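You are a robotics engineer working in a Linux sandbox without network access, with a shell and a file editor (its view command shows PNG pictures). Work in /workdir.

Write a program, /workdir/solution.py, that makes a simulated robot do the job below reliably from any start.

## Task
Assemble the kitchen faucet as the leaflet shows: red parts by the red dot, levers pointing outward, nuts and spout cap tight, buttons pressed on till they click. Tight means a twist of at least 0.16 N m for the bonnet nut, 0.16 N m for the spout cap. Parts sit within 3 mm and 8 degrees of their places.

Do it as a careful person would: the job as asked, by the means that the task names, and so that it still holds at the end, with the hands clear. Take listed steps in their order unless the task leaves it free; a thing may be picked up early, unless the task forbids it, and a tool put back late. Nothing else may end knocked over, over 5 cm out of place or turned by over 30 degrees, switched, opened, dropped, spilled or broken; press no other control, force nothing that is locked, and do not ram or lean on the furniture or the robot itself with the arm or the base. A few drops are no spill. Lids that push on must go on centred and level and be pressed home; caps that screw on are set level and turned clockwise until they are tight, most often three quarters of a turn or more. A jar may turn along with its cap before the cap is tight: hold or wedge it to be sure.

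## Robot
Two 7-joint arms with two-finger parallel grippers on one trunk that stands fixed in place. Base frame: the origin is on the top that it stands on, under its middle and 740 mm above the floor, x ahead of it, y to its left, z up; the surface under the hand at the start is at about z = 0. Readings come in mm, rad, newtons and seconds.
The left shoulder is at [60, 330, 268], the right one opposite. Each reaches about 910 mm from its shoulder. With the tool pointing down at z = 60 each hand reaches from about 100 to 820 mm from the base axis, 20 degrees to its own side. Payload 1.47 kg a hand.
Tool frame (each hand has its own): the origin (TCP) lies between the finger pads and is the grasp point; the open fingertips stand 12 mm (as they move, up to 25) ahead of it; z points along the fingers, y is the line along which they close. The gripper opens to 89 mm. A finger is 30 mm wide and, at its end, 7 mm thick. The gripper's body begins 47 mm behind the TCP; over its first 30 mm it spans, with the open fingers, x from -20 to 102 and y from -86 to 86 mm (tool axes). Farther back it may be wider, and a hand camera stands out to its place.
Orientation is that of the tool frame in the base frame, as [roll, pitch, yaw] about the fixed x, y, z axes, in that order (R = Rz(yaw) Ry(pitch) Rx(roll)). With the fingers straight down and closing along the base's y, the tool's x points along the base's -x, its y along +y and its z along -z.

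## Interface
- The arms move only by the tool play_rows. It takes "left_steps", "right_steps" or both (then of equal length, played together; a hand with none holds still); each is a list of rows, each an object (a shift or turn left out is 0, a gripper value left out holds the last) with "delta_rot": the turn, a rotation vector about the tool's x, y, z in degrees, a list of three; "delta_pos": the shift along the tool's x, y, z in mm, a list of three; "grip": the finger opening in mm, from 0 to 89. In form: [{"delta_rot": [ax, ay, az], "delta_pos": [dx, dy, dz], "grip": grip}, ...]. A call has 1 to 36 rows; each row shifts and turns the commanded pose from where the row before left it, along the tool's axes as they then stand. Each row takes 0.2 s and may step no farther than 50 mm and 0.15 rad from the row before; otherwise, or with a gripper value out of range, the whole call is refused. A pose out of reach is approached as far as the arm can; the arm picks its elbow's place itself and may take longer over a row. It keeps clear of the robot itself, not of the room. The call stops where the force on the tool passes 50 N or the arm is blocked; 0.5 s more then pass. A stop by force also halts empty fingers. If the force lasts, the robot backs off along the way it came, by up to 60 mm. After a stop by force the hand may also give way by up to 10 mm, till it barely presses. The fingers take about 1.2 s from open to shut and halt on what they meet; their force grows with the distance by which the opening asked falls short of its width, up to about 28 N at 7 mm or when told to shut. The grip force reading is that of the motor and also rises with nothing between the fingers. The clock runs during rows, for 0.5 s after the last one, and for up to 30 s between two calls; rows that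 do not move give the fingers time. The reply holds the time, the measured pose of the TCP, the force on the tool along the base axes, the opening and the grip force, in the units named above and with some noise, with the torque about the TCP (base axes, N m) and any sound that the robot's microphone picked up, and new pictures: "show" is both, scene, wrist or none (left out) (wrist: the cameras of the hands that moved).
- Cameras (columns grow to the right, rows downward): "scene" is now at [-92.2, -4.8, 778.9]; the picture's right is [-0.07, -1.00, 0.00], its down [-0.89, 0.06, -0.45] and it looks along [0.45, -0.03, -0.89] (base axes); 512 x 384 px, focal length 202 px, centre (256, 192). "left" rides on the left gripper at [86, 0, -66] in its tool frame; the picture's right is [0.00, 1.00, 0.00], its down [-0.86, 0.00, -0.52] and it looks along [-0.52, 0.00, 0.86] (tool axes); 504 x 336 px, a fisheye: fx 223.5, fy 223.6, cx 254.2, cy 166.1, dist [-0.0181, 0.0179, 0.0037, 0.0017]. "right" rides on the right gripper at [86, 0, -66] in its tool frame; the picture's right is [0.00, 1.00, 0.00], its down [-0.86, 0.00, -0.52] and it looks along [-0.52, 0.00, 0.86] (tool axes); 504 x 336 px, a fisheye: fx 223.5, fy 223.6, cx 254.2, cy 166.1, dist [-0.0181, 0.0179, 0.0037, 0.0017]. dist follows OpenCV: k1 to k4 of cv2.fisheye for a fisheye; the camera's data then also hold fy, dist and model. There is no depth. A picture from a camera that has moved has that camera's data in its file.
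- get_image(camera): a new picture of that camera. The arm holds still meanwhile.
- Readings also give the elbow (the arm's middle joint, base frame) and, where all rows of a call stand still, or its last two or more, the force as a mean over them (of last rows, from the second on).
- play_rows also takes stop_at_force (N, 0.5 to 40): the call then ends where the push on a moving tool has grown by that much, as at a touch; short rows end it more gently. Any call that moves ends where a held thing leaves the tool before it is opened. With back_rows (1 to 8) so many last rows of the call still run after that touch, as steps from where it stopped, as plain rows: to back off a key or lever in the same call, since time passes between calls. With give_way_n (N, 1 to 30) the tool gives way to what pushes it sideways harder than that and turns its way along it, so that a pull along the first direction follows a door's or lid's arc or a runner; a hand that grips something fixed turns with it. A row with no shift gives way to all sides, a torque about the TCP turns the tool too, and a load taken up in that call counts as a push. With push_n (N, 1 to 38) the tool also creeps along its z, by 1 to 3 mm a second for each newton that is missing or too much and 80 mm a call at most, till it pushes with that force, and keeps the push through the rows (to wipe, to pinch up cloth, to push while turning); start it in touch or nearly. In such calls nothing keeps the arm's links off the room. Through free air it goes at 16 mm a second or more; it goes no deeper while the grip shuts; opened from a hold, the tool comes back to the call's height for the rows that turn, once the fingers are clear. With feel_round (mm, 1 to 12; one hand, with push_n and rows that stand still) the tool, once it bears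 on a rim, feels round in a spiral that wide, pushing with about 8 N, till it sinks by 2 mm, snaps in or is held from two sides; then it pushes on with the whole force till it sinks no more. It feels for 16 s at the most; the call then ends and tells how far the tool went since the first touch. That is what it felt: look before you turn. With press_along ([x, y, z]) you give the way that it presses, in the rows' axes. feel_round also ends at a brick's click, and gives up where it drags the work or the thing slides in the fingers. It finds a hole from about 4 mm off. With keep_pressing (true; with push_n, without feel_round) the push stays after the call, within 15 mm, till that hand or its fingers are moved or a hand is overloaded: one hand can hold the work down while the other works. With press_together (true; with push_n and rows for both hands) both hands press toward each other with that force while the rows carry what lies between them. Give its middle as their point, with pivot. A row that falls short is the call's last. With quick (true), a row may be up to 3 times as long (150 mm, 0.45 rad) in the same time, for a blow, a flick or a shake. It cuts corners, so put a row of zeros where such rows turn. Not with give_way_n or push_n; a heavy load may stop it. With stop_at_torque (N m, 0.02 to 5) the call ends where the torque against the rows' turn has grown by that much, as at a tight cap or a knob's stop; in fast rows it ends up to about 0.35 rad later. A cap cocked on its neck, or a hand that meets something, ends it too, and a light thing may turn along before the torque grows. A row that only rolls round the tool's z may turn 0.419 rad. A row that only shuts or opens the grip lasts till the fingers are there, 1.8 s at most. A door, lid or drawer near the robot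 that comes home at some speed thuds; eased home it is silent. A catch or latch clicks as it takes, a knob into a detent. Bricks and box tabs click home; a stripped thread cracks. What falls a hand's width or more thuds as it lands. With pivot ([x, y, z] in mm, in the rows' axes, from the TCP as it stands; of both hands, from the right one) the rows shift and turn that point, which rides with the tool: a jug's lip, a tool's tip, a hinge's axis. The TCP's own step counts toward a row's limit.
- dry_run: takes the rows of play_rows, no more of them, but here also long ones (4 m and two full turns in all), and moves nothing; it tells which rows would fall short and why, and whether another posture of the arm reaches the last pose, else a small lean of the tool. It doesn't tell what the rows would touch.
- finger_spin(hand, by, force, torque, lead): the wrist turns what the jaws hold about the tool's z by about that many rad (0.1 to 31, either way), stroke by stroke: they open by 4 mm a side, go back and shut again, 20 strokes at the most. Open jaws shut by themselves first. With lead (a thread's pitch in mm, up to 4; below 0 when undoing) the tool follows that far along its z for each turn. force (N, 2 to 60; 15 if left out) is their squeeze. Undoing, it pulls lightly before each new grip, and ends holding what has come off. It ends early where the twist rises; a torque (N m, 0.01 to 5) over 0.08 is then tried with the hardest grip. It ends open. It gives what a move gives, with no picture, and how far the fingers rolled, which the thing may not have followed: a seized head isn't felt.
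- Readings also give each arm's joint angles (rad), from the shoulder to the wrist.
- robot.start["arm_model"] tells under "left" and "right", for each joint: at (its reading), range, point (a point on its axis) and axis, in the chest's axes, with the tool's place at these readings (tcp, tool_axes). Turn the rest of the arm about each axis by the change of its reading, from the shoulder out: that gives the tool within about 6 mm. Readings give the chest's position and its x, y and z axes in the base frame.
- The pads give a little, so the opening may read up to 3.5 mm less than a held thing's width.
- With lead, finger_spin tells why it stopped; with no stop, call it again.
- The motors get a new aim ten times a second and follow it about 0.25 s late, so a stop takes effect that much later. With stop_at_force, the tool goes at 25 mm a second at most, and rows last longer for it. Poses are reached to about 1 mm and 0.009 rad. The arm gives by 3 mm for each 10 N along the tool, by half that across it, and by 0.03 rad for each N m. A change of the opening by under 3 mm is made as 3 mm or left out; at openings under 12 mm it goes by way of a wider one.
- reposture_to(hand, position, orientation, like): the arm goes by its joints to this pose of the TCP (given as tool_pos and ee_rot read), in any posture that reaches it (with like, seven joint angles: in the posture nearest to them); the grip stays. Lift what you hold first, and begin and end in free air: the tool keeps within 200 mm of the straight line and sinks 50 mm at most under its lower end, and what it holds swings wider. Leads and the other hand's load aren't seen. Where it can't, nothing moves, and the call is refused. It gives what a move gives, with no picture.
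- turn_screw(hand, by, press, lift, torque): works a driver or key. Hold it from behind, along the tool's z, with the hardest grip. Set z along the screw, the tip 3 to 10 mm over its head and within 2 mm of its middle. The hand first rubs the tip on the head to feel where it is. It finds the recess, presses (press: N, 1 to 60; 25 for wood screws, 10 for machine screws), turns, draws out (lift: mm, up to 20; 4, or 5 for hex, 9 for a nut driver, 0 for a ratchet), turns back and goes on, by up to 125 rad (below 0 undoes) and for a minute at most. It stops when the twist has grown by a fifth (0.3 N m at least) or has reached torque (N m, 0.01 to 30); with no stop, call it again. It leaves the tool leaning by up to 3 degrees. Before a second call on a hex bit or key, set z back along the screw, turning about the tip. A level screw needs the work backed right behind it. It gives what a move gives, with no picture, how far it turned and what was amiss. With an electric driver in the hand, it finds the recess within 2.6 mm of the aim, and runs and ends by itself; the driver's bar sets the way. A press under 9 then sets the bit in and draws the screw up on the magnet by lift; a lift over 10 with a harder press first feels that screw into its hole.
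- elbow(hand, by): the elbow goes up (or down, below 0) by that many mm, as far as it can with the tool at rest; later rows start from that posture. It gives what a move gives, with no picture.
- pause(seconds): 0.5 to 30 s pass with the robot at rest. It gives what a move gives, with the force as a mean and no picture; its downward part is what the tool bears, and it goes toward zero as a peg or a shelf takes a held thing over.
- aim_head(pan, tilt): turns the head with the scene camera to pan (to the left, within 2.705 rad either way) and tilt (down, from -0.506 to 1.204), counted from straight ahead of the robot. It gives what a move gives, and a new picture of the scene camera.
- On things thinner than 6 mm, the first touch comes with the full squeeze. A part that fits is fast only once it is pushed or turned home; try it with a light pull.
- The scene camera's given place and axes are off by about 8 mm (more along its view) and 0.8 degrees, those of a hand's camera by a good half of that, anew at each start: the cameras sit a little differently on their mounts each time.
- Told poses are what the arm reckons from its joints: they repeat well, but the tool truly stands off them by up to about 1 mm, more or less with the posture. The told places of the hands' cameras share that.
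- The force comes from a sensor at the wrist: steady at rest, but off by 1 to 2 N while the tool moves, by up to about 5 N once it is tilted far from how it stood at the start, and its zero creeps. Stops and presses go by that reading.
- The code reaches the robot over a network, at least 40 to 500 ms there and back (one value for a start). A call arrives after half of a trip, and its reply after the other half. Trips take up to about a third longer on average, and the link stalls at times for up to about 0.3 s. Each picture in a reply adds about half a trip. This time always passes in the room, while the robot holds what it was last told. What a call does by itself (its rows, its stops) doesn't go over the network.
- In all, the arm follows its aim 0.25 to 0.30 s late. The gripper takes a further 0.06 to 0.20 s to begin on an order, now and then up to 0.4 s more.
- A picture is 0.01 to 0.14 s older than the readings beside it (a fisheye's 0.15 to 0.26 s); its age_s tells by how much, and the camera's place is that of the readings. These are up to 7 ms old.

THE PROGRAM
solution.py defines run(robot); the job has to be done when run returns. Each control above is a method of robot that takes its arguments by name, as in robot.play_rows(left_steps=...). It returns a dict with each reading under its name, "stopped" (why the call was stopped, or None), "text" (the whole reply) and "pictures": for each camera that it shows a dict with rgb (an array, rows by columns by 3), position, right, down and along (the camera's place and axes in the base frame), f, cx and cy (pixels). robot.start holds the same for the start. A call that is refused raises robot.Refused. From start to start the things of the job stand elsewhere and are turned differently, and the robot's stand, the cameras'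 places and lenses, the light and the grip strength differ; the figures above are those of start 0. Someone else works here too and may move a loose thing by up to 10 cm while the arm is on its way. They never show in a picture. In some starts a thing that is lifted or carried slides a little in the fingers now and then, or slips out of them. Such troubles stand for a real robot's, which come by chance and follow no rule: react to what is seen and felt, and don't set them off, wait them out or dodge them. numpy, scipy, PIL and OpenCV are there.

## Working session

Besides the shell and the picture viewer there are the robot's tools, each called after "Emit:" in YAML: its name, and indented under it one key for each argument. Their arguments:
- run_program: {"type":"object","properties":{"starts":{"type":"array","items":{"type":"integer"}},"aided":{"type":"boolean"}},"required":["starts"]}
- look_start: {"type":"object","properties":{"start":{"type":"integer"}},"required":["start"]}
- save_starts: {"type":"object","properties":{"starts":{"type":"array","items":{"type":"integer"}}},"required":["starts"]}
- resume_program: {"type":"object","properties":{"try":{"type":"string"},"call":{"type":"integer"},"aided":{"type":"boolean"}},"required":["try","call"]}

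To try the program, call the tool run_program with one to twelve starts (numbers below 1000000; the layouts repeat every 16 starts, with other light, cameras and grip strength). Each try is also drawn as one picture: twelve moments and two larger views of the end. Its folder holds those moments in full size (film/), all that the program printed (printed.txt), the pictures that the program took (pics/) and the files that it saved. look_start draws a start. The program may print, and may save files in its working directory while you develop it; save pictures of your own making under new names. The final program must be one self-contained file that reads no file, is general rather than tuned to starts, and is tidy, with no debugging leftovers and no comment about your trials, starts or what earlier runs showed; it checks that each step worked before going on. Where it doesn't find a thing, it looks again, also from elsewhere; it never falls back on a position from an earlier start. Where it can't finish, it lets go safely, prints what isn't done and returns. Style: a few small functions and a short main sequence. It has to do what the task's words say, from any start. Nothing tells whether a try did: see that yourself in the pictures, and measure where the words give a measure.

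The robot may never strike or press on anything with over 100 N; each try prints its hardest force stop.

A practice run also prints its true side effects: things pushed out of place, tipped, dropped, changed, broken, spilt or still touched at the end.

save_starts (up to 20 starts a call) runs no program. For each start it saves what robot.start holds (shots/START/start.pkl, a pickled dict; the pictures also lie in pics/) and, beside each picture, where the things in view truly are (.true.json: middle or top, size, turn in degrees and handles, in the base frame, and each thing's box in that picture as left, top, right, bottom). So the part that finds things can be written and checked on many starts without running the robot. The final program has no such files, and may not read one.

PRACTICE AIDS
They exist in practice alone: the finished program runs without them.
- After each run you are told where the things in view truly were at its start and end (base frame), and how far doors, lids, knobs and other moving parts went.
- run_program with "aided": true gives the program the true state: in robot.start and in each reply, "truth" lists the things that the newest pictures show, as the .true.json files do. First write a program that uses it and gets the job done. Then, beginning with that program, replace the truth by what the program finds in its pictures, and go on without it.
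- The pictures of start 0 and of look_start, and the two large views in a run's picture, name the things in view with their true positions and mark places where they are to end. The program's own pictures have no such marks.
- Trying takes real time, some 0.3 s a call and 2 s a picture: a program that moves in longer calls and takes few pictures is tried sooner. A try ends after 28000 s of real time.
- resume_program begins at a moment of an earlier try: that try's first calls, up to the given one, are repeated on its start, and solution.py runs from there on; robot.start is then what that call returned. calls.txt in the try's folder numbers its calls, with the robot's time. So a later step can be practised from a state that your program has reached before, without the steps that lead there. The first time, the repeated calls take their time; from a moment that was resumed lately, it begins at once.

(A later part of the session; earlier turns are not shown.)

```bash
cd /workdir/runs; ../dev/sm 026 11 "FIT spout" "FIT cap" 190 | grep -v -E "squeeze" | tail -n +14 | head -60
```

```text
 = put_down blue button at [240. 115.5 6.8] yaw -80 lean 0 truth [239.0, 116.0, 6.0] yaw -21.0 tilt 0 err [ 1. -0.5 0.8] foot 0.3 polar [-50. 280. 27.7 0.1 -0. 165.1]
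======== FIT spout after call 433
 = search blue button [ 80. -44.5] [400. 275.5] views 4
 51 [0.87, 1.0] blue button at [239.3 116.7 6.5] yaw -0 lean 0 truth [239.0, 116.0, 6.0] yaw -21.0 tilt 0 err [0.3 0.7 0.5]
 = approach right square False handle 2 open 35.8 polar [-13.6 359.7 47.9 22. -31. 142.7] part in tool [107.3 -5.4 65.4] lean 42
 = sight spout at [ 444.9 -432.9 28.1] yaw 113 lean 80 truth [443.0, -435.0, 22.0] yaw -132.0 tilt 79 err [1.9 2.1 6.1] merit 0.36
!! the spout has slipped out
======== FIT spout after call 460
 = search spout [ 283.1 -594.2] [ 603.1 -274.2] views 4
 67 [0.49, 0.99] spout at [ 450.4 -427.5 21.2] yaw 116 lean 93 truth [449.0, -428.0, 21.0] yaw 51.0 tilt 93 err [1.4 0.5 0.2]
 = approach right square False handle 2 open 35.8 polar [-11.6 367.1 42.5 -1.9 -10.4 152.7] part in tool [115.1 -7.7 42. ] lean 86
 = sight spout at [ 451.4 -429.7 21.2] yaw 116 lean 93 truth [449.0, -428.0, 21.0] yaw 51.0 tilt 93 err [ 2.4 -1.7 0.2] merit 0.45
 = check_hold held [114.9 -7.7 42.1] lean 85.7 moved [ 0. 0.1 0. 0. -0. -0. ] merit 0.44 spout at [ 447. -427.9 66.3] yaw 116 lean 93 truth [444.0, -427.0, 67.0] yaw 43.0 tilt 93 err [ 3. -0
 = put_down spout at [198.8 -88.5 32.7] yaw 110 lean 41 truth [197.0, -87.0, 34.0] yaw -152.0 tilt 41 err [ 1.8 -1.5 -1.3] foot -0.2 polar [ 64.8 309.5 52.5 20.2 45.3 70.2]
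======== FIT spout after call 486
 = search spout [ 38.8 -248.5] [358.8 71.5] views 4
 43 [0.4, 1.0] spout at [183.7 -97.2 18.3] yaw 115 lean 96 truth [179.0, -95.0, 16.0] yaw -66.0 tilt 90 err [ 4.7 -2.2 2.3]
 = approach left square False handle 1 open 35.8 polar [-73.2 444.2 42.7 -0.4 -17.4 213.7] part in tool [72.8 -7.4 35.7] lean 99
 = sight spout at [181.2 -95.2 17.4] yaw 114 lean 89 truth [179.0, -95.0, 16.0] yaw -66.0 tilt 90 err [ 2.2 -0.2 1.4] merit 0.53
 = check_hold held [71.9 -7.4 36.2] lean 99.0 moved [ 0.1 0.1 0. 0. 0. -0. ] merit 0.43 spout at [181.9 -85.3 60.1] yaw 115 lean 89 truth [179.0, -85.0, 59.0] yaw -65.0 tilt 90 err [ 2.9 -0.
 = put_down spout at [541.2 411.8 35.5] yaw 149 lean 47 truth [538.0, 411.0, 36.0] yaw -114.0 tilt 49 err [ 3.2 0.8 -0.5] foot -1.4 polar [ 11.6 503.4 47.7 -52.7 19. 167.9]
======== FIT spout after call 515
 = search spout [381.2 251.8] [701.2 571.8] views 4
 75 [0.52, 1.0] spout at [529. 399.3 15.3] yaw 153 lean 91 truth [527.0, 398.0, 16.0] yaw -28.0 tilt 90 err [ 2. 1.3 -0.7]
 = approach left square False handle 0 open 58.4 polar [ 2.6 525. 30.7 51.8 -32.1 242.1] part in tool [18.6 -0. 55. ] lean 30
 = sight spout at [529.4 399.5 15.7] yaw 152 lean 90 truth [527.0, 398.0, 16.0] yaw -28.0 tilt 90 err [ 2.4 1.5 -0.3] merit 0.57
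 = check_hold held [18.2 0. 54.8] lean 29.9 moved [-0. -0. -0.1 0.1 0. 0. ] merit 0.55 spout at [519.3 381. 47.3] yaw 152 lean 90 truth [518.0, 379.0, 48.0] yaw -32.0 tilt 90 err [ 1.3 2. -0
 = put_down spout at [543.5 244.8 34.1] yaw 76 lean 18 truth [543.0, 243.0, 30.0] yaw 169.0 tilt 19 err [0.5 1.8 4.1] foot 1.6 polar [-17.7 498.5 64.3 -11.9 15.1 182.2]
======== FIT spout after call 547
 = search spout [383.5 84.8] [703.5 404.8] views 4
 139 [0.71, 1.0] spout at [550.4 240.2 22.8] yaw 81 lean 20 truth [549.0, 240.0, 24.0] yaw 169.0 tilt 20 err [ 1.4 0.2 -1.2]
 = approach left square True handle 0 open 58.4 polar [-17.4 505.3 60.7 -19.8 2.4 187.6] part in tool [ 0. -0. 57.4] lean 0
 = sight spout at [550.7 239.6 22.2] yaw 81 lean 20 truth [549.0, 240.0, 24.0] yaw 169.0 tilt 20 err [ 1.7 -0.4 -1.8] merit 0.64
 = check_hold held [-0.6 -0. 57.9] lean 0.0 moved [ 0. 0.1 -0. -0. -0. -0. ] merit 0.78 spout at [552.6 246.9 64.8] yaw 81 lean 20 truth [552.0, 247.0, 66.0] yaw 170.0 tilt 20 err [ 0.6 -0.1
 = check_hold held [-0.5 0. 57.9] lean 0.1 moved [-0. -0. -0. -0. 0. -0.] merit 0.68 spout at [331.1 -50.3 192.1] yaw -180 lean 0 truth [330.0, -51.0, 194.0] yaw -89.0 tilt 1 err [ 1.1 0.7 -
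 = lower True above goal [-0.3 0.1 -0.6]
 = inspect off seat [-0.3 0. -1.1 0. 3.1 -0.4] merit 0.61 spout at [327.9 -49. 108.6] yaw 180 lean 3 truth [328.0, -50.0, 111.0] yaw -90.0 tilt 3 err [-0.1 1. -2.4]
>> fitted: spout
 = swivel_spout None
```

```bash
cd /workdir; ls; ls dev; wc -l dev/p*.py; cat dev/mk.sh
```

```text
dev
pics
runs
shots
solution.py
start0
M0.pkl
ba.py
base.py
cal0.pkl
cal1.pkl
cal10.pkl
cal11.pkl
cal12.pkl
cal13.pkl
cal14.pkl
cal15.pkl
cal2.pkl
cal3.pkl
cal4.pkl
cal5.pkl
cal6.pkl
cal7.pkl
cal8.pkl
cal9.pkl
cand0.pkl
cand1.pkl
cand10.pkl
cand11.pkl
cand12.pkl
cand13.pkl
cand14.pkl
cand15.pkl
cand2.pkl
cand3.pkl
cand4.pkl
cand5.pkl
cand6.pkl
cand7.pkl
cand8.pkl
cand9.pkl
col.pkl
core0.py
data.py
e1.py
e2.py
e3.py
e4.py
e5.py
e6.py
ed.py
exper.py
fallen1600.pkl
fallen1607.pkl
fur0.pkl
fur1.pkl
fur10.pkl
fur11.pkl
fur12.pkl
fur13.pkl
fur14.pkl
fur15.pkl
fur2.pkl
fur3.pkl
fur4.pkl
fur5.pkl
fur6.pkl
fur7.pkl
fur8.pkl
fur9.pkl
g1.py
hooks.py
known1600.pkl
known1607.pkl
lay.py
lg
m.png
m2.png
m3.png
mk.sh
mon.txt
mont.py
o1.txt
o2.txt
p1_geo.py
p2_view.py
p3_things.py
p4_find.py
p5_arm.py
p6_bench.py
p7_take.py
p8_fit.py
resumed.py
rp.py
s1.py
s2.py
sm
sp0.pkl
sp1.pkl
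sp10.pkl
sp11.pkl
sp12.pkl
sp13.pkl
sp14.pkl
sp15.pkl
sp2.pkl
sp3.pkl
sp4.pkl
sp5.pkl
sp6.pkl
sp7.pkl
sp8.pkl
sp9.pkl
state.py
suffix.py
t1.py
t10.py
t11.py
t12.py
t13.py
t14.py
t15.py
t16.py
t17.py
t18.py
t19.py
t2.py
t20.py
t21.py
t22.py
t23.py
t24.py
t25.py
t26.py
t27.py
t28.py
t29.py
t3.py
t30.py
t31.py
t32.py
t33.py
t34.py
t35.py
t36.py
t37.py
t38.py
t39.py
t4.py
t5.py
t6.py
t7.py
t8.py
t9.py
tools.py
v1
vis.py
w1.py
w2.py
w3.py
world0.pkl
world1.pkl
world10.pkl
world11.pkl
world12.pkl
world13.pkl
world14.pkl
world15.pkl
world2.pkl
world3.pkl
world4.pkl
world5.pkl
world6.pkl
world7.pkl
world8.pkl
world9.pkl
  149 dev/p1_geo.py
  160 dev/p2_view.py
  126 dev/p3_things.py
  118 dev/p4_find.py
  183 dev/p5_arm.py
  273 dev/p6_bench.py
  241 dev/p7_take.py
  238 dev/p8_fit.py
 1488 total
#!/bin/bash
cd /workdir
python3 - "$1" <<'P'
import glob,sys
s='\n\n\n'.join(open(f).read().strip('\n') for f in sorted(glob.glob('dev/p[1-8]_*.py')))+'\n'
open('solution.py','w').write(s if sys.argv[1]=='final' else s+open('dev/suffix.py').read())
P
python3 -c "exec(open('solution.py').read())" && wc solution.py
```

```bash
cd /workdir/dev; cat p1_*.py p2_*.py p3_*.py
```

```text
"""Assembles the kitchen faucet: finds the parts with the hand cameras and fits them in the leaflet's order."""
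from collections import namedtuple
from copy import copy
from functools import lru_cache
from heapq import heappop, heappush
from itertools import islice, product

import cv2
import numpy as np
from scipy.optimize import least_squares
from scipy.spatial import cKDTree
from scipy.spatial.transform import Rotation

# ---------------------------------------------------------------- poses (4 x 4, mm and degrees)


def shift(x=0.0, y=0.0, z=0.0):
    T = np.eye(4)
    T[:3, 3] = x, y, z
    return T


def twist(v):
    """Poses from [shift, rotation vector] in the last axis of v."""
    v = np.asarray(v, float)
    T = np.zeros(v.shape[:-1] + (4, 4))
    T[..., :3, :3] = Rotation.from_rotvec(v[..., 3:], degrees=True).as_matrix()
    T[..., :3, 3], T[..., 3, 3] = v[..., :3], 1
    return T


def turn(x=0.0, y=0.0, z=0.0):
    return twist([0, 0, 0, x, y, z])


def untwist(T):
    return np.r_[T[:3, 3], Rotation.from_matrix(T[:3, :3]).as_rotvec(degrees=True)]


def apply(T, points):
    return points @ np.swapaxes(T[..., :3, :3], -1, -2) + T[..., None, :3, 3]


def place_of(T, point):
    return T[:3, :3] @ point + T[:3, 3]


def unit(v):
    return v / (np.linalg.norm(v, axis=-1, keepdims=True) + 1e-9)


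def heading(v):
    return np.degrees(np.arctan2(v[1], v[0]))


def lean_of(axis):
    """The angle between an axis and the vertical."""
    return np.degrees(np.arccos(np.clip(axis[2], -1, 1)))


inv, norm = np.linalg.inv, np.linalg.norm
RANDOM = np.random.default_rng(0)

# ---------------------------------------------------------------- shapes


def polygon(count):
    a = (np.arange(count) + 0.5) * 2 * np.pi / count
    return np.c_[np.cos(a), np.sin(a)]


ROUND, SQUARE, HEXAGON = polygon(24), polygon(4) * 2 ** 0.5, polygon(6) / 0.75 ** 0.5


def loft(colour, profile, section=ROUND, slot=0.0, at=np.eye(4)):
    """A surface through rings of (radius, height) with that cross section, drawn apart along y by slot."""
    rings = [np.c_[r * section + [0, slot] * np.sign(section), np.full(len(section), z)] for r, z in profile]
    return colour, apply(at, np.array(rings))


def rod(colour, radius, z0, z1, **form):
    return loft(colour, [(0, z0), (radius, z0), (radius, z1), (0, z1)], **form)


def box(colour, x0, x1, y0, y1, z0, z1, at=np.eye(4)):
    middle = at @ shift((x0 + x1) / 2, (y0 + y1) / 2)
    return rod(colour, (x1 - x0) / 2, z0, z1, section=SQUARE * [1, (y1 - y0) / (x1 - x0)], at=middle)


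def edge_samples(rings, spacing):
    """Points along a loft's edges, each with its direction and the normals of both faces."""
    ahead = np.roll(rings, -1, 1)
    normal = unit(np.cross(ahead[:-1] - rings[1:], ahead[1:] - rings[:-1]))
    padded = np.concatenate([normal[:1], normal, normal[-1:]])
    hoops = np.stack([rings, ahead, padded[:-1], padded[1:]], 2)
    ribs = np.stack([rings[:-1], rings[1:], normal, np.roll(normal, 1, 1)], 2)
    for a, b, left, right in np.concatenate([hoops, ribs]).reshape(-1, 4, 3):
        count = int(np.ceil(norm(b - a) / spacing - 0.05)) if left @ right < 0.9999 else 0
        for f in (np.arange(count) + 0.5) / max(count, 1):
            yield a + f * (b - a), unit(b - a), left, right


class Shape:
    """A thing's surface: as coloured triangles, as the edges that a camera may see, and as points to keep off."""

    def __init__(self, *lofts, spacing=2.0):
        faces, colours = [], []
        for colour, rings in lofts:
            ahead = np.roll(rings, -1, 1)
            for corners in (rings[:-1], ahead[:-1], ahead[1:]), (rings[:-1], ahead[1:], rings[1:]):
                faces += list(np.stack(corners, 2).reshape(-1, 3, 3))
            colours += [colour] * (len(faces) - len(colours))
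        faces = np.array(faces)
        area = norm(np.cross(faces[:, 1] - faces[:, 0], faces[:, 2] - faces[:, 0]), axis=1) / 2
        self.faces, self.colours, self.area = faces[area > 0.01], np.array(colours)[area > 0.01], area[area > 0.01]
        self.edges = np.array([e for _, rings in lofts for e in edge_samples(rings, spacing)])
        picked = np.searchsorted(np.cumsum(area), np.arange(1, area.sum(), 4 * spacing ** 2))
        inside = np.einsum('ij,ijk->ik', RANDOM.dirichlet([1, 1, 1], len(picked)), faces[picked])
        self.points = np.concatenate([self.edges[:, 0], inside])
        self.middle = (self.points.min(0) + self.points.max(0)) / 2

    def joined(self, other, T):
        """This shape with the other one added at T."""
        whole, edges = copy(self), other.edges @ T[:3, :3].T
        edges[:, 0] += T[:3, 3]
        for name, more in dict(faces=apply(T, other.faces), points=apply(T, other.points), edges=edges,
                               colours=other.colours, area=other.area).items():
            setattr(whole, name, np.concatenate([getattr(self, name), more]))
        return whole

    def outline(self, eye, others=()):
        """The silhouette and crease points seen from eye, with their directions."""
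        point, _, left, right = self.edges.transpose(1, 0, 2)
        a, b = ((eye - point) * left).sum(1) > 0, ((eye - point) * right).sum(1) > 0
        edges = self.edges[(a != b) | (a & ((left * right).sum(1) < 0.6))]
        lifted = edges[:, 0] + 0.15 * unit(edges[:, 2] + edges[:, 3])
        return edges[~hidden(eye, lifted, np.concatenate([self.faces, *others]))][:, :2]


def hidden(eye, points, faces):
    """Which points lie behind one of the triangles."""
    a, b, c = (faces - eye).transpose(1, 0, 2)
    sides = np.array([np.cross(b, c), np.cross(c, a), np.cross(a, b)])
    volume, rays = (a * sides[0]).sum(1), np.float32(points - eye)
    sides = np.float32(sides[:, volume < -1e-6] / volume[volume < -1e-6, None]).transpose(0, 2, 1)
    shares = (some @ sides for some in np.array_split(rays, len(rays) // 100 + 1))
    return np.concatenate([((u >= 0) & (v >= 0) & (w >= 0) & (u + v + w > 1.001)).any(1) for u, v, w in shares])


# ---------------------------------------------------------------- pictures

MOUNT = shift(86.4, 0, -66.4) @ turn(y=-31.13) @ turn(z=90)


def fingertip(gap):
    """How far the fingertips stand ahead of the tool's origin."""
    return np.sqrt(55 ** 2 - ((gap - 18) / 2) ** 2) - 29.7


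def finger_faces(gap):
    """Triangles that enclose what the hand camera sees of its own gripper, in the tool frame."""
    y, tip = gap / 2, fingertip(gap)
    side = [box('', -16, 16, y - 0.7, y + 9, tip - 45, tip + 1), box('', -17, 17, y, y + 30, tip - 70, tip - 36)]
    side = Shape(*side, spacing=100).faces
    return np.concatenate([side, apply(turn(z=180), side)])


def slope_of(rgb):
    """The change of each colour along the columns and rows, as a share of the brightness around."""
    level = 32 * (cv2.GaussianBlur(rgb.mean(2), (0, 0), 4)[..., None] + 40)
    return np.dstack([cv2.Scharr(rgb, -1, 1, 0), cv2.Scharr(rgb, -1, 0, 1)]) / level


def grain_of(slope):
    """The edges' normals as vectors at twice their angle: near 1 long on an edge, near 0 elsewhere."""
    gx, gy = slope[..., :3], slope[..., 3:]
    grain = np.dstack([(gx * gx - gy * gy).mean(2), 2 * (gx * gy).mean(2)])
    return grain / (norm(grain, axis=2, keepdims=True) + 0.025 ** 2)


class View:
    """A picture from a hand camera; mount is that camera's own correction, shared by its views."""

    def __init__(self, picture, mount, gap):
        self.picture, self.mount, self.told = picture, mount, np.eye(4)
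        self.told[:3] = np.transpose([picture[k] for k in ('right', 'down', 'along', 'position')])
        self.tool = self.told @ inv(MOUNT)
        self.fingers = apply(self.tool, finger_faces(gap))
        self.grey = np.median(picture['rgb'][20:230, 100:400], (0, 1)) + 5

    @property
    def rgb(self):
        return cv2.GaussianBlur(np.float32(self.picture['rgb']), (0, 0), 0.7)

    @property
    @lru_cache(6)
    def slope(self):
        return slope_of(self.rgb)

    @property
    @lru_cache(10)
    def grain(self):
        return grain_of(self.slope)

    @property
    def camera(self):
        return self.told @ self.mount

    def pixels(self, points):
        """Where points given in the camera's frame show in the picture."""
        p = self.picture
        r = norm(points[..., :2], axis=-1) + 1e-9
        a = np.arctan2(r, points[..., 2])
        a = a * np.polyval([*p['dist'][::-1], 1], a * a)
        return points[..., :2] * (a / r)[..., None] * [p['f'], p['fy']] + [p['cx'], p['cy']]

    def project(self, T, points):
        return self.pixels(apply(inv(self.camera) @ T, points))

    def covers(self, uv):
        u, v = uv[..., 0] - self.picture['cx'], uv[..., 1] - self.picture['cy']
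        return (np.hypot(u, v) < 243) & (v > -162) & (v < 128)

    def mask(self, others=()):
        """The pixels that the fingers or the other triangles take up."""
        mask = np.zeros(self.picture['rgb'].shape[:2], np.uint8)
        faces = apply(inv(self.camera), np.concatenate([self.fingers, *others]))
        faces = faces[(faces[..., 2] > 0).any(1)]
        rims = faces[:, :, None] + (np.roll(faces, -1, 1) - faces)[:, :, None] * np.arange(6)[:, None] / 6
        for rim in np.int32(np.round(self.pixels(rims.reshape(-1, 18, 3)))):
            cv2.fillPoly(mask, [rim], 255)
        return cv2.dilate(mask, np.ones((5, 5)))

    def outline(self, shape, T, others=()):
        """The edge points of shape at T that this picture should show, with their directions."""
        back = inv(T)
        edges = shape.outline((back @ self.camera)[:3, 3], [apply(back, f) for f in (self.fingers, *others)])
        return edges[self.covers(self.project(T, edges[:, 0]))]

    def trace(self, T, edges):
        """The pixels of edge points, and the unit normals of the edges there."""
        uv = self.project(T, edges[:, 0])
        along = unit(self.project(T, edges[:, 0] + edges[:, 1]) - uv)
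        return uv, along[..., ::-1] * [1, -1]


def sample(image, uv):
    if not uv.size:
        return np.zeros(uv.shape[:-1] + image.shape[2:])
    flat = np.float32(uv).reshape(-1, uv.shape[-2] if uv.ndim > 2 else 1, 2)
    return cv2.remap(image, flat, None, cv2.INTER_LINEAR).reshape(uv.shape[:-1] + image.shape[2:])


def agreement(view, T, edges):
    """For each edge point and pose: 1 where the picture has an edge running the same way, -1 across."""
    uv, n = view.trace(T, edges)
    grain = sample(view.grain, uv)
    return grain[..., 0] * (n[..., 0] ** 2 - n[..., 1] ** 2) + grain[..., 1] * 2 * n[..., 0] * n[..., 1]


def nearest_edges(view, T, edges, reach):
    """For each edge point: the pixel of the picture's edge close by, its normal, and a weight."""
    uv, n = view.trace(T, edges)
    steps = np.arange(-reach - 1, reach + 1.1, 0.5)
    slope = sample(view.slope, uv[:, None] + steps[:, None] * n[:, None])
    across = norm(slope[..., :3] * n[:, None, :1] + slope[..., 3:] * n[:, None, 1:], axis=-1)
    purity = (across / (norm(slope, axis=-1) + 1e-9))[:, 1:-1] ** 4
    before, here, after = across[:, :-2], across[:, 1:-1], across[:, 2:]
    merit = (here >= before) * (here > after) * purity * here / (here + 0.06)
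    best = np.arange(len(uv)), (merit * np.exp(-(steps[1:-1] / reach) ** 2)).argmax(1)
    peak = steps[1:-1][best[1]] + np.clip((after - before) / (4 * abs(2 * here - before - after) + 1e-9), -0.25, 0.25)[best]
    return uv + peak[:, None] * n, n, merit[best]


def adjust(shape, views, pose_in, count, reaches=(4, 3, 2, 1.5), others=()):
    """Finds the count numbers x (each about 1 in size) with which shape at pose_in(x, view) fits the pictures."""
    x = np.zeros(count)
    for reach in reaches:
        edges = [view.outline(shape, pose_in(x, view), others) for view in views]
        found = [nearest_edges(view, pose_in(x, view), e, reach) for view, e in zip(views, edges)]

        def misfit(x):
            miss = [(((view.project(pose_in(x, view), e[:, 0]) - uv) * n).sum(1), weight)
                    for view, e, (uv, n, weight) in zip(views, edges, found)]
            return np.concatenate([x] + [m * np.sqrt(w / (1 + abs(m) * 4 / reach) ** 1.5) for m, w in miss])

        x = least_squares(misfit, x, xtol=1e-3, ftol=1e-4, max_nfev=12).x
    return x


def refine(shape, T, views, spread, frame=None, **options):
    """The pose near T that fits best; spread says how far it may shift along and turn about the frame's axes."""
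    frame = shift(*place_of(T, shape.middle)) if frame is None else frame
    free = np.diag(spread)[np.flatnonzero(spread)]

    def pose_in(x, view=None):
        return frame @ twist(x @ free) @ inv(frame) @ T

    return pose_in(adjust(shape, views, pose_in, len(free), **options))


def seek(shape, T, views, spread, frame=None, others=()):
    """Like refine, but first tries many poses up to twice the spread away."""
    frame = shift(*place_of(T, shape.middle)) if frame is None else frame
    steps = RANDOM.uniform(-2, 2, (3000, 6)) * (np.array(spread) > 0)
    poses = frame @ twist(steps * spread) @ inv(frame) @ T
    marks = np.concatenate([agreement(view, poses, view.outline(shape, T, others)) for view in views], 1)
    best = poses[np.argmax(marks.sum(1) / (marks.shape[1] + 1) - 0.005 * (steps ** 2).sum(1))]
    return refine(shape, best, views, np.minimum(spread, 2), frame, others=others, reaches=(3, 2, 1.5))
# ---------------------------------------------------------------- the things of the job

SOCKET_Y, DOT = 102.0, (-16, 61.2, 62.3)
KEY = np.array([(1, 0.87), (0.63, 1.24)] * 4)[[0, 1, 1, 0] * 2] * np.sign(polygon(8))


def patch(colour, radius, z, **form):
    """A flat mark, or the mouth of a hole, on a level face."""
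    return loft(colour, [(radius, z), (radius, z + 0.02), (0, z + 0.02)], **form)


def pillar(colour, radius, z0, z1, **form):
    """A rod that grows out of another face."""
    return loft(colour, [(radius + 0.3, z0), (radius, z0), (radius, z1), (0, z1)], **form)


def sleeve(colour, inner, outer, z0, z1):
    return loft(colour, [(inner, z0 + 1), (inner, z0), (outer, z0), (outer, z1), (inner, z1), (inner, z0 + 1)])


def cartridge(colour):
    return Shape(loft(colour, [(0, 0), (6.2, 0), (7.5, 2.5), (7.5, 21)], section=KEY),
                 rod('brass', 12.1, 21, 23.7), pillar(colour, 6.9, 23.7, 36),
                 rod('brass', 3.9, 36, 51, section=SQUARE), rod('brass', 2.6, 51, 60))


def button(colour):
    return Shape(loft(colour, [(0, 0), (10.5, 0), (10.5, 11.1), (6, 12.5), (0, 13)]), patch('', 3.8, 0, at=turn(x=180)))


def valve_seat(side):
    at = shift(0, side * SOCKET_Y)
    return (pillar('brass', 13.4, 62.3, 83.6, at=at), patch('', 7.85, 83.6, section=KEY, at=at),
            patch('', 4.6, 0, at=shift(*np.multiply(DOT, [1, side, 1]))))


FAUCET = Shape(box('', -55, 55, -160, 160, 30, 46.4), *(box('', -55, 55, y, y + 24, 0, 30) for y in (-160, 136)),
               loft('', [(28, 47.5), (27.7, 47.5), (27.7, 61.3), (26.7, 62.3), (0, 62.3)], slot=102.4),
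               loft('brass', [(13.65, 62.3), (13.35, 62.3), (13.35, 125.8), (7.7, 125.8), (7.7, 70), (0, 70)]),
               *valve_seat(1), *valve_seat(-1), spacing=3)
RACK = Shape(box('brass', -22, 22, -85, 85, 0, 15.8), patch('', 6.4, 15.8),
             *(patch('', 10.5, 15.8, at=shift(0, y)) for y in (-58, 58)), spacing=4)
STAND = Shape(box('brass', -35, 35, -35, 35, 0, 10.5), box('brass', -35, 15, -165, -35, 0, 10.5),
              pillar('brass', 11.3, 10.5, 47.3), box('brass', -35, -9, -161, -136, 10.5, 60), spacing=4)
LEAFLET = Shape(box('white', 0, 0.5, -210, 210, 0, 297, at=shift(z=3.5) @ turn(y=30)), spacing=6)
TRUNK = Shape(rod('', 50, 0, 12), rod('', 38, 12, 80), box('', -100, 72, -27, 27, 80, 108),
              box('', -32, 14, -17, 17, 0, 450, at=shift(z=108) @ turn(y=-4)),
              *(loft('', [(66, 0), (66, 12), (46, 12), (46, 190), (62, 230), (62, 330), (0, 330)], at=shift(60, y))
                for y in (-330, 330)), spacing=7)


def resting(shape, R, floor=0.0):
    """The pose in which shape, turned by R, lies on the floor around the origin."""
    points = apply(R, shape.points)
    return shift(*-(points.min(0) + points.max(0))[:2] / 2, floor - points[:, 2].min()) @ R


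class Handle:
    """A stretch of a part for the fingers: that wide, and between the heights in band along the z of at.

    They close along its y, turned by one of the yaws.
    """

    def __init__(self, width, band, yaws=range(0, 360, 15), at=np.eye(4)):
        self.width, self.band, self.yaws, self.at = width, band, yaws, at


class Kind:
    """A kind of part.

    handles: it is fitted by the first one; the others serve to pick it up when it has fallen over.
    heights: of its foot on the faucet: seated, where the fit gets close, and clear of all that it slides over.
    least: the merit and the tint from which on it counts as seen.
    period: it looks the same after that turn about its axis (0: it is round).
    pitches: how far it may be nose down when upright; on a bare table it rests at the last one.
    """

    def __init__(self, name, shape, handles, heights, least, period=0, pitches=(0,)):
        self.name, self.shape, self.handles, self.least, self.period = name, shape, handles, least, period
        self.width, self.rest = handles[0].width, resting(shape, turn(y=pitches[-1]))
        self.seated, self.gate, self.clear = heights
        self.upright = [turn(y=pitch) for pitch in pitches]
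        rolls = (45, 76, 90, 104, 180, -45, -76, -90, -104)[:9 if period == 360 else 5]
        self.fallen = [turn(x=roll) @ turn(y=pitches[-1] * (roll == 180)) for roll in rolls]

    def rests(self, tilts, floors):
        """For each tilt and floor: the part lying there, turned in all ways that look different."""
        step = np.clip(250 / norm(self.shape.points - self.shape.middle, axis=1).max(), 4, 12)
        return [[turn(z=yaw) @ resting(self.shape, R, floor)
                 for yaw in np.arange(0, (self.period or 1) if abs(R[2, 2]) > 0.999 else 360, step)]
                for R in tilts for floor in floors]


CARTRIDGES = {colour: Kind(colour + ' cartridge', cartridge(colour),
                           [Handle(7.8, (37.5, 51), range(0, 360, 90)), Handle(24.2, (20.5, 24.5))],
                           (62.8, 83.6, 102), (0.27, 0.12), period=180) for colour in ('red', 'blue')}
BUTTONS = {colour: Kind(colour + ' button', button(colour), [Handle(21, (2, 11.3))], (119.5, 123, 141), (0.6, 0.6))
           for colour in ('red', 'blue')}
NUT = Kind('nut', Shape(rod('brass', 17.05, 0, 15.1, section=HEXAGON), patch('', 8.1, 15.1), patch('', 13.5, 0, at=turn(x=180))),
           [Handle(34.1, (2.5, 15.1), range(30, 360, 60)), Handle(37, (0, 15.1), range(0, 360, 60))],
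           (79.5, 88, 136), (0.52, 0.55), period=60)
BELL = Kind('bell', Shape(loft('steel', [(23, 30), (24.5, 0), (25.7, 0), (24.6, 20), (23.7, 33), (18, 38), (15, 39.9),
                                         (7.5, 39.9), (7.5, 36), (0, 36)])),
            [Handle(49.4, (15, 33)), Handle(50.5, (0, 18))], (62.3, 88, 136), (0.48, 0.75))
DIVERTER = Kind('diverter', Shape(loft('white', [(0, 0), (4.6, 0), (6.05, 2.5), (6.05, 18), (9.5, 18), (9.5, 27), (0, 27)])),
                [Handle(19, (19.3, 27))], (108.3, 125.8, 143), (0.62, 0.5))
RING = Kind('ring', Shape(sleeve('white', 14.85, 21.7, 0, 9.1)), [Handle(43.4, (2, 9.1))], (62.3, 125.8, 150), (0.68, 0.55))
TUBE = shift(z=8.5) @ turn(y=64.8)
SPOUT = Kind('spout', Shape(sleeve('steel', 13.85, 20.2, 0, 41.2), loft('steel', [(8.9, 19), (8.9, 155)], at=TUBE),
                            rod('steel', 11.85, 51.3, 84.2, at=shift(150)), rod('', 8.9, 48.9, 51.3, at=shift(150)), spacing=3),
             [Handle(40.4, (33.3, 41.2), (90, 270)), *(Handle(17.8, (s - 14, s + 14), at=TUBE) for s in (70, 95))],
             (71.5, 125.8, 150), (0.5, 0.5), period=360, pitches=(0, 8, 15, 24, 20))
CAP = Kind('cap', Shape(loft('steel', [(15.6, 12), (15.6, 0), (20, 0), (20, 25.7), (19.1, 29.4), (12, 31), (0, 32)])),
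           [Handle(40, (8, 29))], (116, 125.8, 150), (0.55, 0.75))
LEVER = Kind('lever', Shape(rod('steel', 12.9, 0, 15.3), box('steel', 11, 64.6, -6, 6, 0.2, 9.9),
                            patch('', 4, 15.3, section=SQUARE), patch('', 5.1, 0, section=SQUARE, at=turn(x=180))),
             [Handle(26, (2, 15.3)), Handle(10, (18, 46), (90, 270), shift(z=5) @ turn(y=90)),
              Handle(12, (1, 9.9), (0, 180), shift(30)),
              *(Handle(77.5, (1, 9.9), (90, 270), turn(z=yaw) @ shift(25.85)) for yaw in (0, -6, 6))],
             (102.2, 123, 141), (0.53, 0.7), period=360)

# The leaflet's steps: a kind of part, and its place (1: by the red dot, -1: by the blue dot, 0: the middle post).
STEPS = [(CARTRIDGES['red'], 1), (CARTRIDGES['blue'], -1), (NUT, 1), (NUT, -1), (BELL, 1), (BELL, -1), (DIVERTER, 0),
         (RING, 0), (SPOUT, 0), (CAP, 0), (LEVER, 1), (LEVER, -1), (BUTTONS['red'], 1), (BUTTONS['blue'], -1)]
```

```bash
cd /workdir/dev; cat p4_*.py p5_*.py
```

```text
# ---------------------------------------------------------------- finding things


class Overhead:
    """The edges of many pictures, laid onto level planes over a patch of the table."""
    CELL, RISE, LEVELS, RAYS = 2.0, 4.0, 40, 200

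    def __init__(self, views, low, high, blind=()):
        self.low, size = np.array(low), np.int32((np.subtract(high, low)) / self.CELL)
        total = np.zeros((self.LEVELS, size[1], size[0], 3), np.float32)
        rays = np.dstack([*np.meshgrid(*[np.arange(-300, 301) / self.RAYS] * 2), -np.ones((601, 601))])
        for view in views:
            eye = view.camera[:3, 3]
            uv = view.project(shift(*eye), rays)
            weight = view.covers(uv) * (sample(view.mask(blind), uv) == 0) / norm(rays, axis=2) ** 3
            layer = np.float32(np.dstack([grain_of(slope_of(sample(view.rgb, uv))), np.ones((601, 601))]) * weight[..., None])
            for level, plane in enumerate(total):
                zoom = self.RAYS / max(eye[2] - level * self.RISE, 30)
                warp = np.c_[np.eye(2) * zoom * self.CELL, (self.low - eye[:2]) * zoom + 300]
                plane += cv2.warpAffine(layer, warp, size, flags=cv2.INTER_LINEAR | cv2.WARP_INVERSE_MAP)
        self.grain = np.array([np.int8(125 * np.array([a, b]) / (weight + 0.15)) for a, b, weight in map(cv2.split, total)])

    def match(self, edges, rest):
        """How well the edges of a thing, turned as in rest, fit at each cell."""
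        point, along = apply(rest, edges[:, 0]), edges[:, 1] @ rest[:3, :3].T
        score = np.zeros(self.grain.shape[2:], np.float32)
        rows, columns = score.shape
        cells = np.int32(np.round(point / [self.CELL, self.CELL, self.RISE]))
        for (i, j, level), angle in zip(cells, 2 * np.arctan2(along[:, 1], along[:, 0])):
            a, b = self.grain[max(level, 0), :, max(j, 0):rows + j, max(i, 0):columns + i]
            part = cv2.addWeighted(a, np.cos(angle), b, np.sin(angle), 0, dtype=cv2.CV_32F)
            score[max(-j, 0):rows - j, max(-i, 0):columns - i] -= part
        return score / (125 * len(edges) + 1)

    def peaks(self, shape, rests, count=40):
        """The best places for shape as (score, pose); the rests are one pose, turned about the vertical."""
        edges = shape.outline(inv(rests[0])[:3] @ [20, 30, 3000, 1])
        level, height = abs(edges[:, 1] @ rests[0][2, :3]) < 0.9, apply(rests[0], edges[:, 0])[:, 2]
        edges = edges[level & (height < self.RISE * (self.LEVELS - 1))]
        best, which = np.zeros(self.grain.shape[2:], np.float32), np.zeros(self.grain.shape[2:], int)
        for index, rest in enumerate(rests):
            score = self.match(edges[::len(edges) // 120 + 1], rest)
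            which[score > best] = index
            best = np.maximum(best, score)
        cells = np.argwhere((best == cv2.dilate(best, np.ones((13, 13)))) & (best > 0.05))
        cells = sorted(map(tuple, cells), key=lambda cell: -best[cell])[:count]
        return [(best[c], shift(*self.low + np.multiply(c[::-1], self.CELL)) @ rests[which[c]]) for c in cells]


def nearest_views(views, point, count):
    """The closest views in which the fingers leave the point free."""
    free = [v for v in views if v.covers(v.project(shift(*point), np.zeros((1, 3))))[0]
            and not hidden(v.camera[:3, 3], point[None], v.fingers)[0]]
    return sorted(free, key=lambda v: norm(v.camera[:3, 3] - point))[:count]


def marks(shape, T, views, others=()):
    """How well each point on the outline of shape at T shows in the views: 1 at best, about 0 by chance."""
    return np.concatenate([[]] + [agreement(v, T, v.outline(shape, T, others)).ravel() for v in views])


def merit(shape, T, views, others=()):
    points = marks(shape, T, views, others)
    return points.sum() / (len(points) + 10)


def crispness(shape, T, view, others=()):
    """How exactly the outline of shape, at its best near T, meets the picture's edges; it tells near likenesses apart."""
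    T = refine(shape, T, [view], [1, 1, 0, 0, 0, 1], others=others, reaches=(2, 1.5))
    edges = view.outline(shape, T, others)
    uv, _, weight = nearest_edges(view, T, edges, 2)
    return weight @ np.exp(-2 * ((uv - view.project(T, edges[:, 0])) ** 2).sum(1)) / (len(edges) + 10)


def hues(rgb):
    """Which of the colours, given relative to the table's grey, count as each named colour."""
    warm, yellow = -np.diff(np.log(rgb + 0.15)).T
    plain = (abs(warm) < 0.22) & (abs(yellow) < 0.28)
    return {'red': warm > 0.42, 'blue': yellow < -0.15, 'steel': plain, 'white': plain & (rgb.min(1) > 1.25),
            'brass': (yellow > 0.22) & (warm < 0.7) | (rgb.min(1) > 2.2)}


def tint(shape, T, views, others=()):
    """The share of the shape's faces that show in their own colour, for the colour that shows least."""
    middle = shape.faces.mean(1)
    normal = unit(np.cross(shape.faces[:, 1] - shape.faces[:, 0], shape.faces[:, 2] - shape.faces[:, 0]))
    seen, right = np.zeros((2, len(middle)))
    for view in views:
        eye = (inv(T) @ view.camera)[:3, 3]
        uv, size = view.project(T, middle), shape.area * (normal * unit(eye - middle)).sum(1)
        cover = np.concatenate([shape.faces] + [apply(inv(T), f) for f in (view.fingers, *others)])
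        size *= (size > 0) * view.covers(uv) * ~hidden(eye, middle + 0.2 * normal, cover)
        seen += size
        for colour, shows in hues(sample(view.rgb, uv) / view.grey).items():
            right += size * shows * (shape.colours == colour)
    return min(right[shape.colours == c].sum() / (seen[shape.colours == c].sum() + 1)
               for c in set(shape.colours) - {''})


def calibrate(views, faucet):
    """Corrects the views' camera mounts by the faucet's looks; returns the faucet's pose."""
    views = [view for view in views if len(view.outline(FAUCET, faucet)) > 150]
    mounts = list({id(view.mount): view.mount for view in views}.values())

    def correction(x, mount):
        index = 3 + 6 * [m is mount for m in mounts].index(True)
        return twist(x[index:index + 6] * [3, 3, 3, 0.5, 0.5, 0.5])

    def placed(x):
        return faucet @ shift(*3 * x[:2]) @ turn(z=x[2])

    def pose_in(x, view):
        return view.camera @ inv(view.camera @ correction(x, view.mount)) @ placed(x)

    x = adjust(FAUCET, views, pose_in, 3 + 6 * len(mounts), reaches=(5, 4, 3, 2, 1.5))
    for mount in mounts:
        mount[:] = mount @ correction(x, mount)
    return placed(x)
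# ---------------------------------------------------------------- the arms

DOWN = turn(y=180)


class Trouble(Exception):
    """A step did not go as it should."""


class Hopeless(Trouble):
    """A trouble that trying again will not mend."""


def line(a, b, step=40.0):
    """Poses on the straight way from a to b."""
    move = untwist(inv(a) @ b)
    count = int(max(norm(move[:3]) / step, norm(move[3:]) / min(step / 2, 8))) + 1
    return [a @ twist(move * (i + 1) / count) for i in range(count)]


class Arm:
    """One arm with its hand and camera; load is the part in its fingers, and held that part's pose in the tool frame."""

    def __init__(self, robot, side):
        self.robot, self.side, self.outward = robot, side, 1 if side == 'left' else -1
        self.base = shift(60, 330 * self.outward)
        self.mount, self.bias = np.eye(4), np.zeros(3)
        self.load, self.held, self.held_gap, self.shut, self.snapped = None, None, 0.0, False, False
        self.read(robot.start)

    def read(self, reply):
        """Takes in a reply. The camera's data tell the pose more exactly than the tool's reading does."""
        self.reply, self.gap = reply, reply[self.side + '_finger_gap']
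        self.joints = np.degrees(reply[self.side + '_joint angles'])
        place = np.array(reply[self.side + '_tool_pos'])
        if self.side in reply['pictures']:
            self.view = View(reply['pictures'][self.side], self.mount, self.gap)
            self.bias = self.view.tool[:3, 3] - place
        self.pose = shift(*place + self.bias)
        self.pose[:3, :3] = Rotation.from_euler('xyz', reply[self.side + '_ee_rot']).as_matrix()

    def call(self, name, **options):
        """Calls the robot; tells whether nothing stopped the arm."""
        self.read(getattr(self.robot, name)(**options))
        self.snapped |= 'heard: snap' in self.reply['text']
        if self.load:
            self.load.pose = self.pose @ self.held
            if self.gap < max(self.held_gap / 2, self.held_gap - 7):
                part, self.load = self.load, None
                raise Trouble(f'the {part.kind.name} has slipped out')
        return not self.reply['stopped']

    def rows(self, poses, **more):
        moves = [untwist(inv(a) @ b).tolist() for a, b in zip([self.pose] + poses, poses)]
        return [dict(delta_pos=move[:3], delta_rot=move[3:], **more) for move in moves]

    def play(self, poses, grip=None, **options):
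        """Goes through the poses; tells whether nothing stopped the arm."""
        rows = self.rows(poses) if grip is None else self.rows(poses, grip=float(grip))
        return all(self.call('play_rows', **{self.side + '_steps': rows[i:i + 36]}, **options)
                   for i in range(0, len(rows), 36))

    def reaches(self, poses):
        rows = self.rows(poses[::-(len(poses) // 36 + 1)][::-1])
        return 'every row is in reach' in self.robot.dry_run(**{self.side + '_steps': rows})['text']

    def move(self, goal, step=40.0, **options):
        return self.play(line(self.pose, goal, step), **options)

    def grip(self, opening):
        self.play([self.pose], grip=np.clip(opening, 0, 89))

    def squeeze(self, width):
        """Grips with the full force, but not so far that empty fingers would stretch into the table."""
        self.shut = True
        self.grip(width - 14)

    def release(self):
        self.load = None
        if self.shut:
            self.grip(self.gap + 14.5)
        self.shut = False

    def reposture(self, goal):
        """Goes to the goal by the joints, and ends with the elbow up and the wrist in the middle of its range."""
        orientation = Rotation.from_matrix(goal[:3, :3]).as_euler('xyz')
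        self.call('reposture_to', hand=self.side, position=goal[:3, 3].tolist(), orientation=orientation.tolist(),
                  like=[0, -0.4, 0, 2, 0, 1.5, 0])

    def look(self):
        self.play([self.pose], show='wrist')
        return self.view

    def miss(self, goal):
        return norm(goal[:3, 3] - self.pose[:3, 3])

    def boxes(self, opening):
        """Boxes in the tool frame that enclose the hand and its load."""
        if not self.load:
            return hand_boxes(opening)
        points = apply(self.held, self.load.shape.points)
        return np.concatenate([hand_boxes(opening), [(points.min(0), points.max(0))]])

    def polar(self, T):
        """A tool pose about the shoulder: bearing, radius, height, lean (two numbers) and the wrist's roll."""
        place = T[:3, 3] - self.base[:3, 3]
        R = turn(z=-heading(place)) @ T
        lean = unit(np.cross([0, 0, -1], R[:3, 2])) * lean_of(-R[:3, 2])
        roll = heading((turn(*-lean) @ R @ DOWN)[:, 0]) % 360
        return np.array([heading(place), norm(place[:2]), place[2], lean[0], lean[1], roll])

    def unpolar(self, bearing, radius, height, lean_x, lean_y, roll):
        return self.base @ turn(z=bearing) @ shift(radius, 0, height) @ turn(lean_x, lean_y) @ turn(z=roll) @ DOWN

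    def arc(self, a, b, step=40.0):
        """Poses from a, near the present pose, to b: round the shoulder, and within the wrist's range."""
        a, b = self.polar(a), self.polar(b)
        a[5] += 360 * round((180 + self.outward * self.joints[6] - a[5]) / 360)
        d = b - a
        length = norm([np.radians(d[0]) * max(a[1], b[1]), d[1], d[2]])
        angle = abs(d[0] + d[5]) + norm(d[3:5]) + np.radians(max(norm(a[3:5]), norm(b[3:5]))) * abs(d[0])
        count = int(max(length / step, angle / min(step / 2, 8))) + 1
        return [self.unpolar(*a + d * (i + 1) / count) for i in range(count)]

    def strain(self, T):
        """How awkward a tool pose is for this arm: 0 at best, infinite if it is surely out of reach."""
        _, _, _, lean_x, lean_y, roll = self.polar(T)
        wrist = place_of(T, [0, 0, -230]) - self.base[:3, 3]
        radius, lean = norm(wrist[:2]), np.hypot(lean_x, lean_y)
        apart = norm(wrist[:2] + [0, 2 * self.base[1, 3]])
        if abs(roll - 180) > 145 or not 215 < radius < 690 or lean > 62 or abs(heading(wrist)) > 115 or apart < 215:
            return np.inf
        return (max(0, 260 - radius) / 8 + max(0, radius - 520) / 30 + ((roll - 180) / 90) ** 2 + lean / 10
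                + max(0, -self.outward * heading(wrist) - 60) / 10 + max(0, 320 - apart) / 10)


# ---------------------------------------------------------------- room for the hand


def hand_boxes(gap):
    """Boxes (lowest corner, highest corner) that enclose the hand, in the tool frame."""
    y, tip = gap / 2, fingertip(gap)
    finger = [((-15.5, y, tip - 8), (15.5, y + 7.5, tip)), ((-17, y, tip - 45), (17, y + 13, tip - 8)),
              ((-18, y, -36), (18, y + 30, -19)), ((-20, y, -85), (20, 56 + 0.36 * gap, -32))]
    body = [((-22, -52, -75), (22, 52, -47)), ((-37, -52, -165), (37, 52, -70)), ((-48, -48, -300), (48, 48, -160)),
            ((72, -15, -102), (111, 15, -64)), ((30, -10, -130), (90, 10, -85)), ((-57, -16, -124), (-30, 16, -78))]
    return np.array(finger + [((a[0], -b[1], a[2]), (b[0], -a[1], b[2])) for a, b in finger] + body)


def hover(tool, gap):
    """The pose behind a grasp from which the hand looks at a part and goes in."""
    return tool @ shift(z=-max(45, 70 - place_of(tool, [0, 0, fingertip(gap)])[2]))


def lowest(T, boxes):
    """The height of the lowest corner of the boxes, with the tool at T."""
    return (boxes * T[2, :3]).min(1).sum(1).min() + T[2, 3]


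def clearance(T, boxes, points, most=30):
    """The distance from the boxes, with the tool at T, to the nearest point, if that is less than most."""
    local, (low, high) = np.float32(inv(T)[:3, :3] @ points.T + inv(T)[:3, 3:]), np.float32(boxes).swapaxes(0, 1)[..., None]
    local = local.compress(((local > low.min(0) - most) & (local < high.max(0) + most)).all(0), 1)
    gaps = np.maximum(np.maximum(low - local, local - high), 0)
    return np.sqrt(np.einsum('bxn,bxn->bn', gaps, gaps).min(initial=most ** 2))


def route(arm, goal, boxes, points):
    """The lowest way up, across and down to the goal that keeps off the points; None if there is none."""
    ends = [clearance(T, boxes, points) for T in (arm.pose, goal)]
    refusals = 0
    for height in np.arange(max(arm.pose[2, 3], goal[2, 3]), 480, 25):
        a, b = (shift(z=height - T[2, 3]) @ T for T in (arm.pose, goal))
        legs = zip((line(arm.pose, a, 15), arm.arc(a, b, 15), line(b, goal, 15)),
                   (min(ends[0], 10) - 2, 15, min(ends[1], 10) - 2), (-9, 65, -9))
        if all(lowest(T, boxes) > floor and clearance(T, boxes, points) >= room for leg, room, floor in legs for T in leg):
            way = line(arm.pose, a) + [a] + arm.arc(a, b) + [b] + line(b, goal)
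            if arm.reaches(way):
                return way
            refusals += 1
            if refusals == 3:
                break
    return None
```

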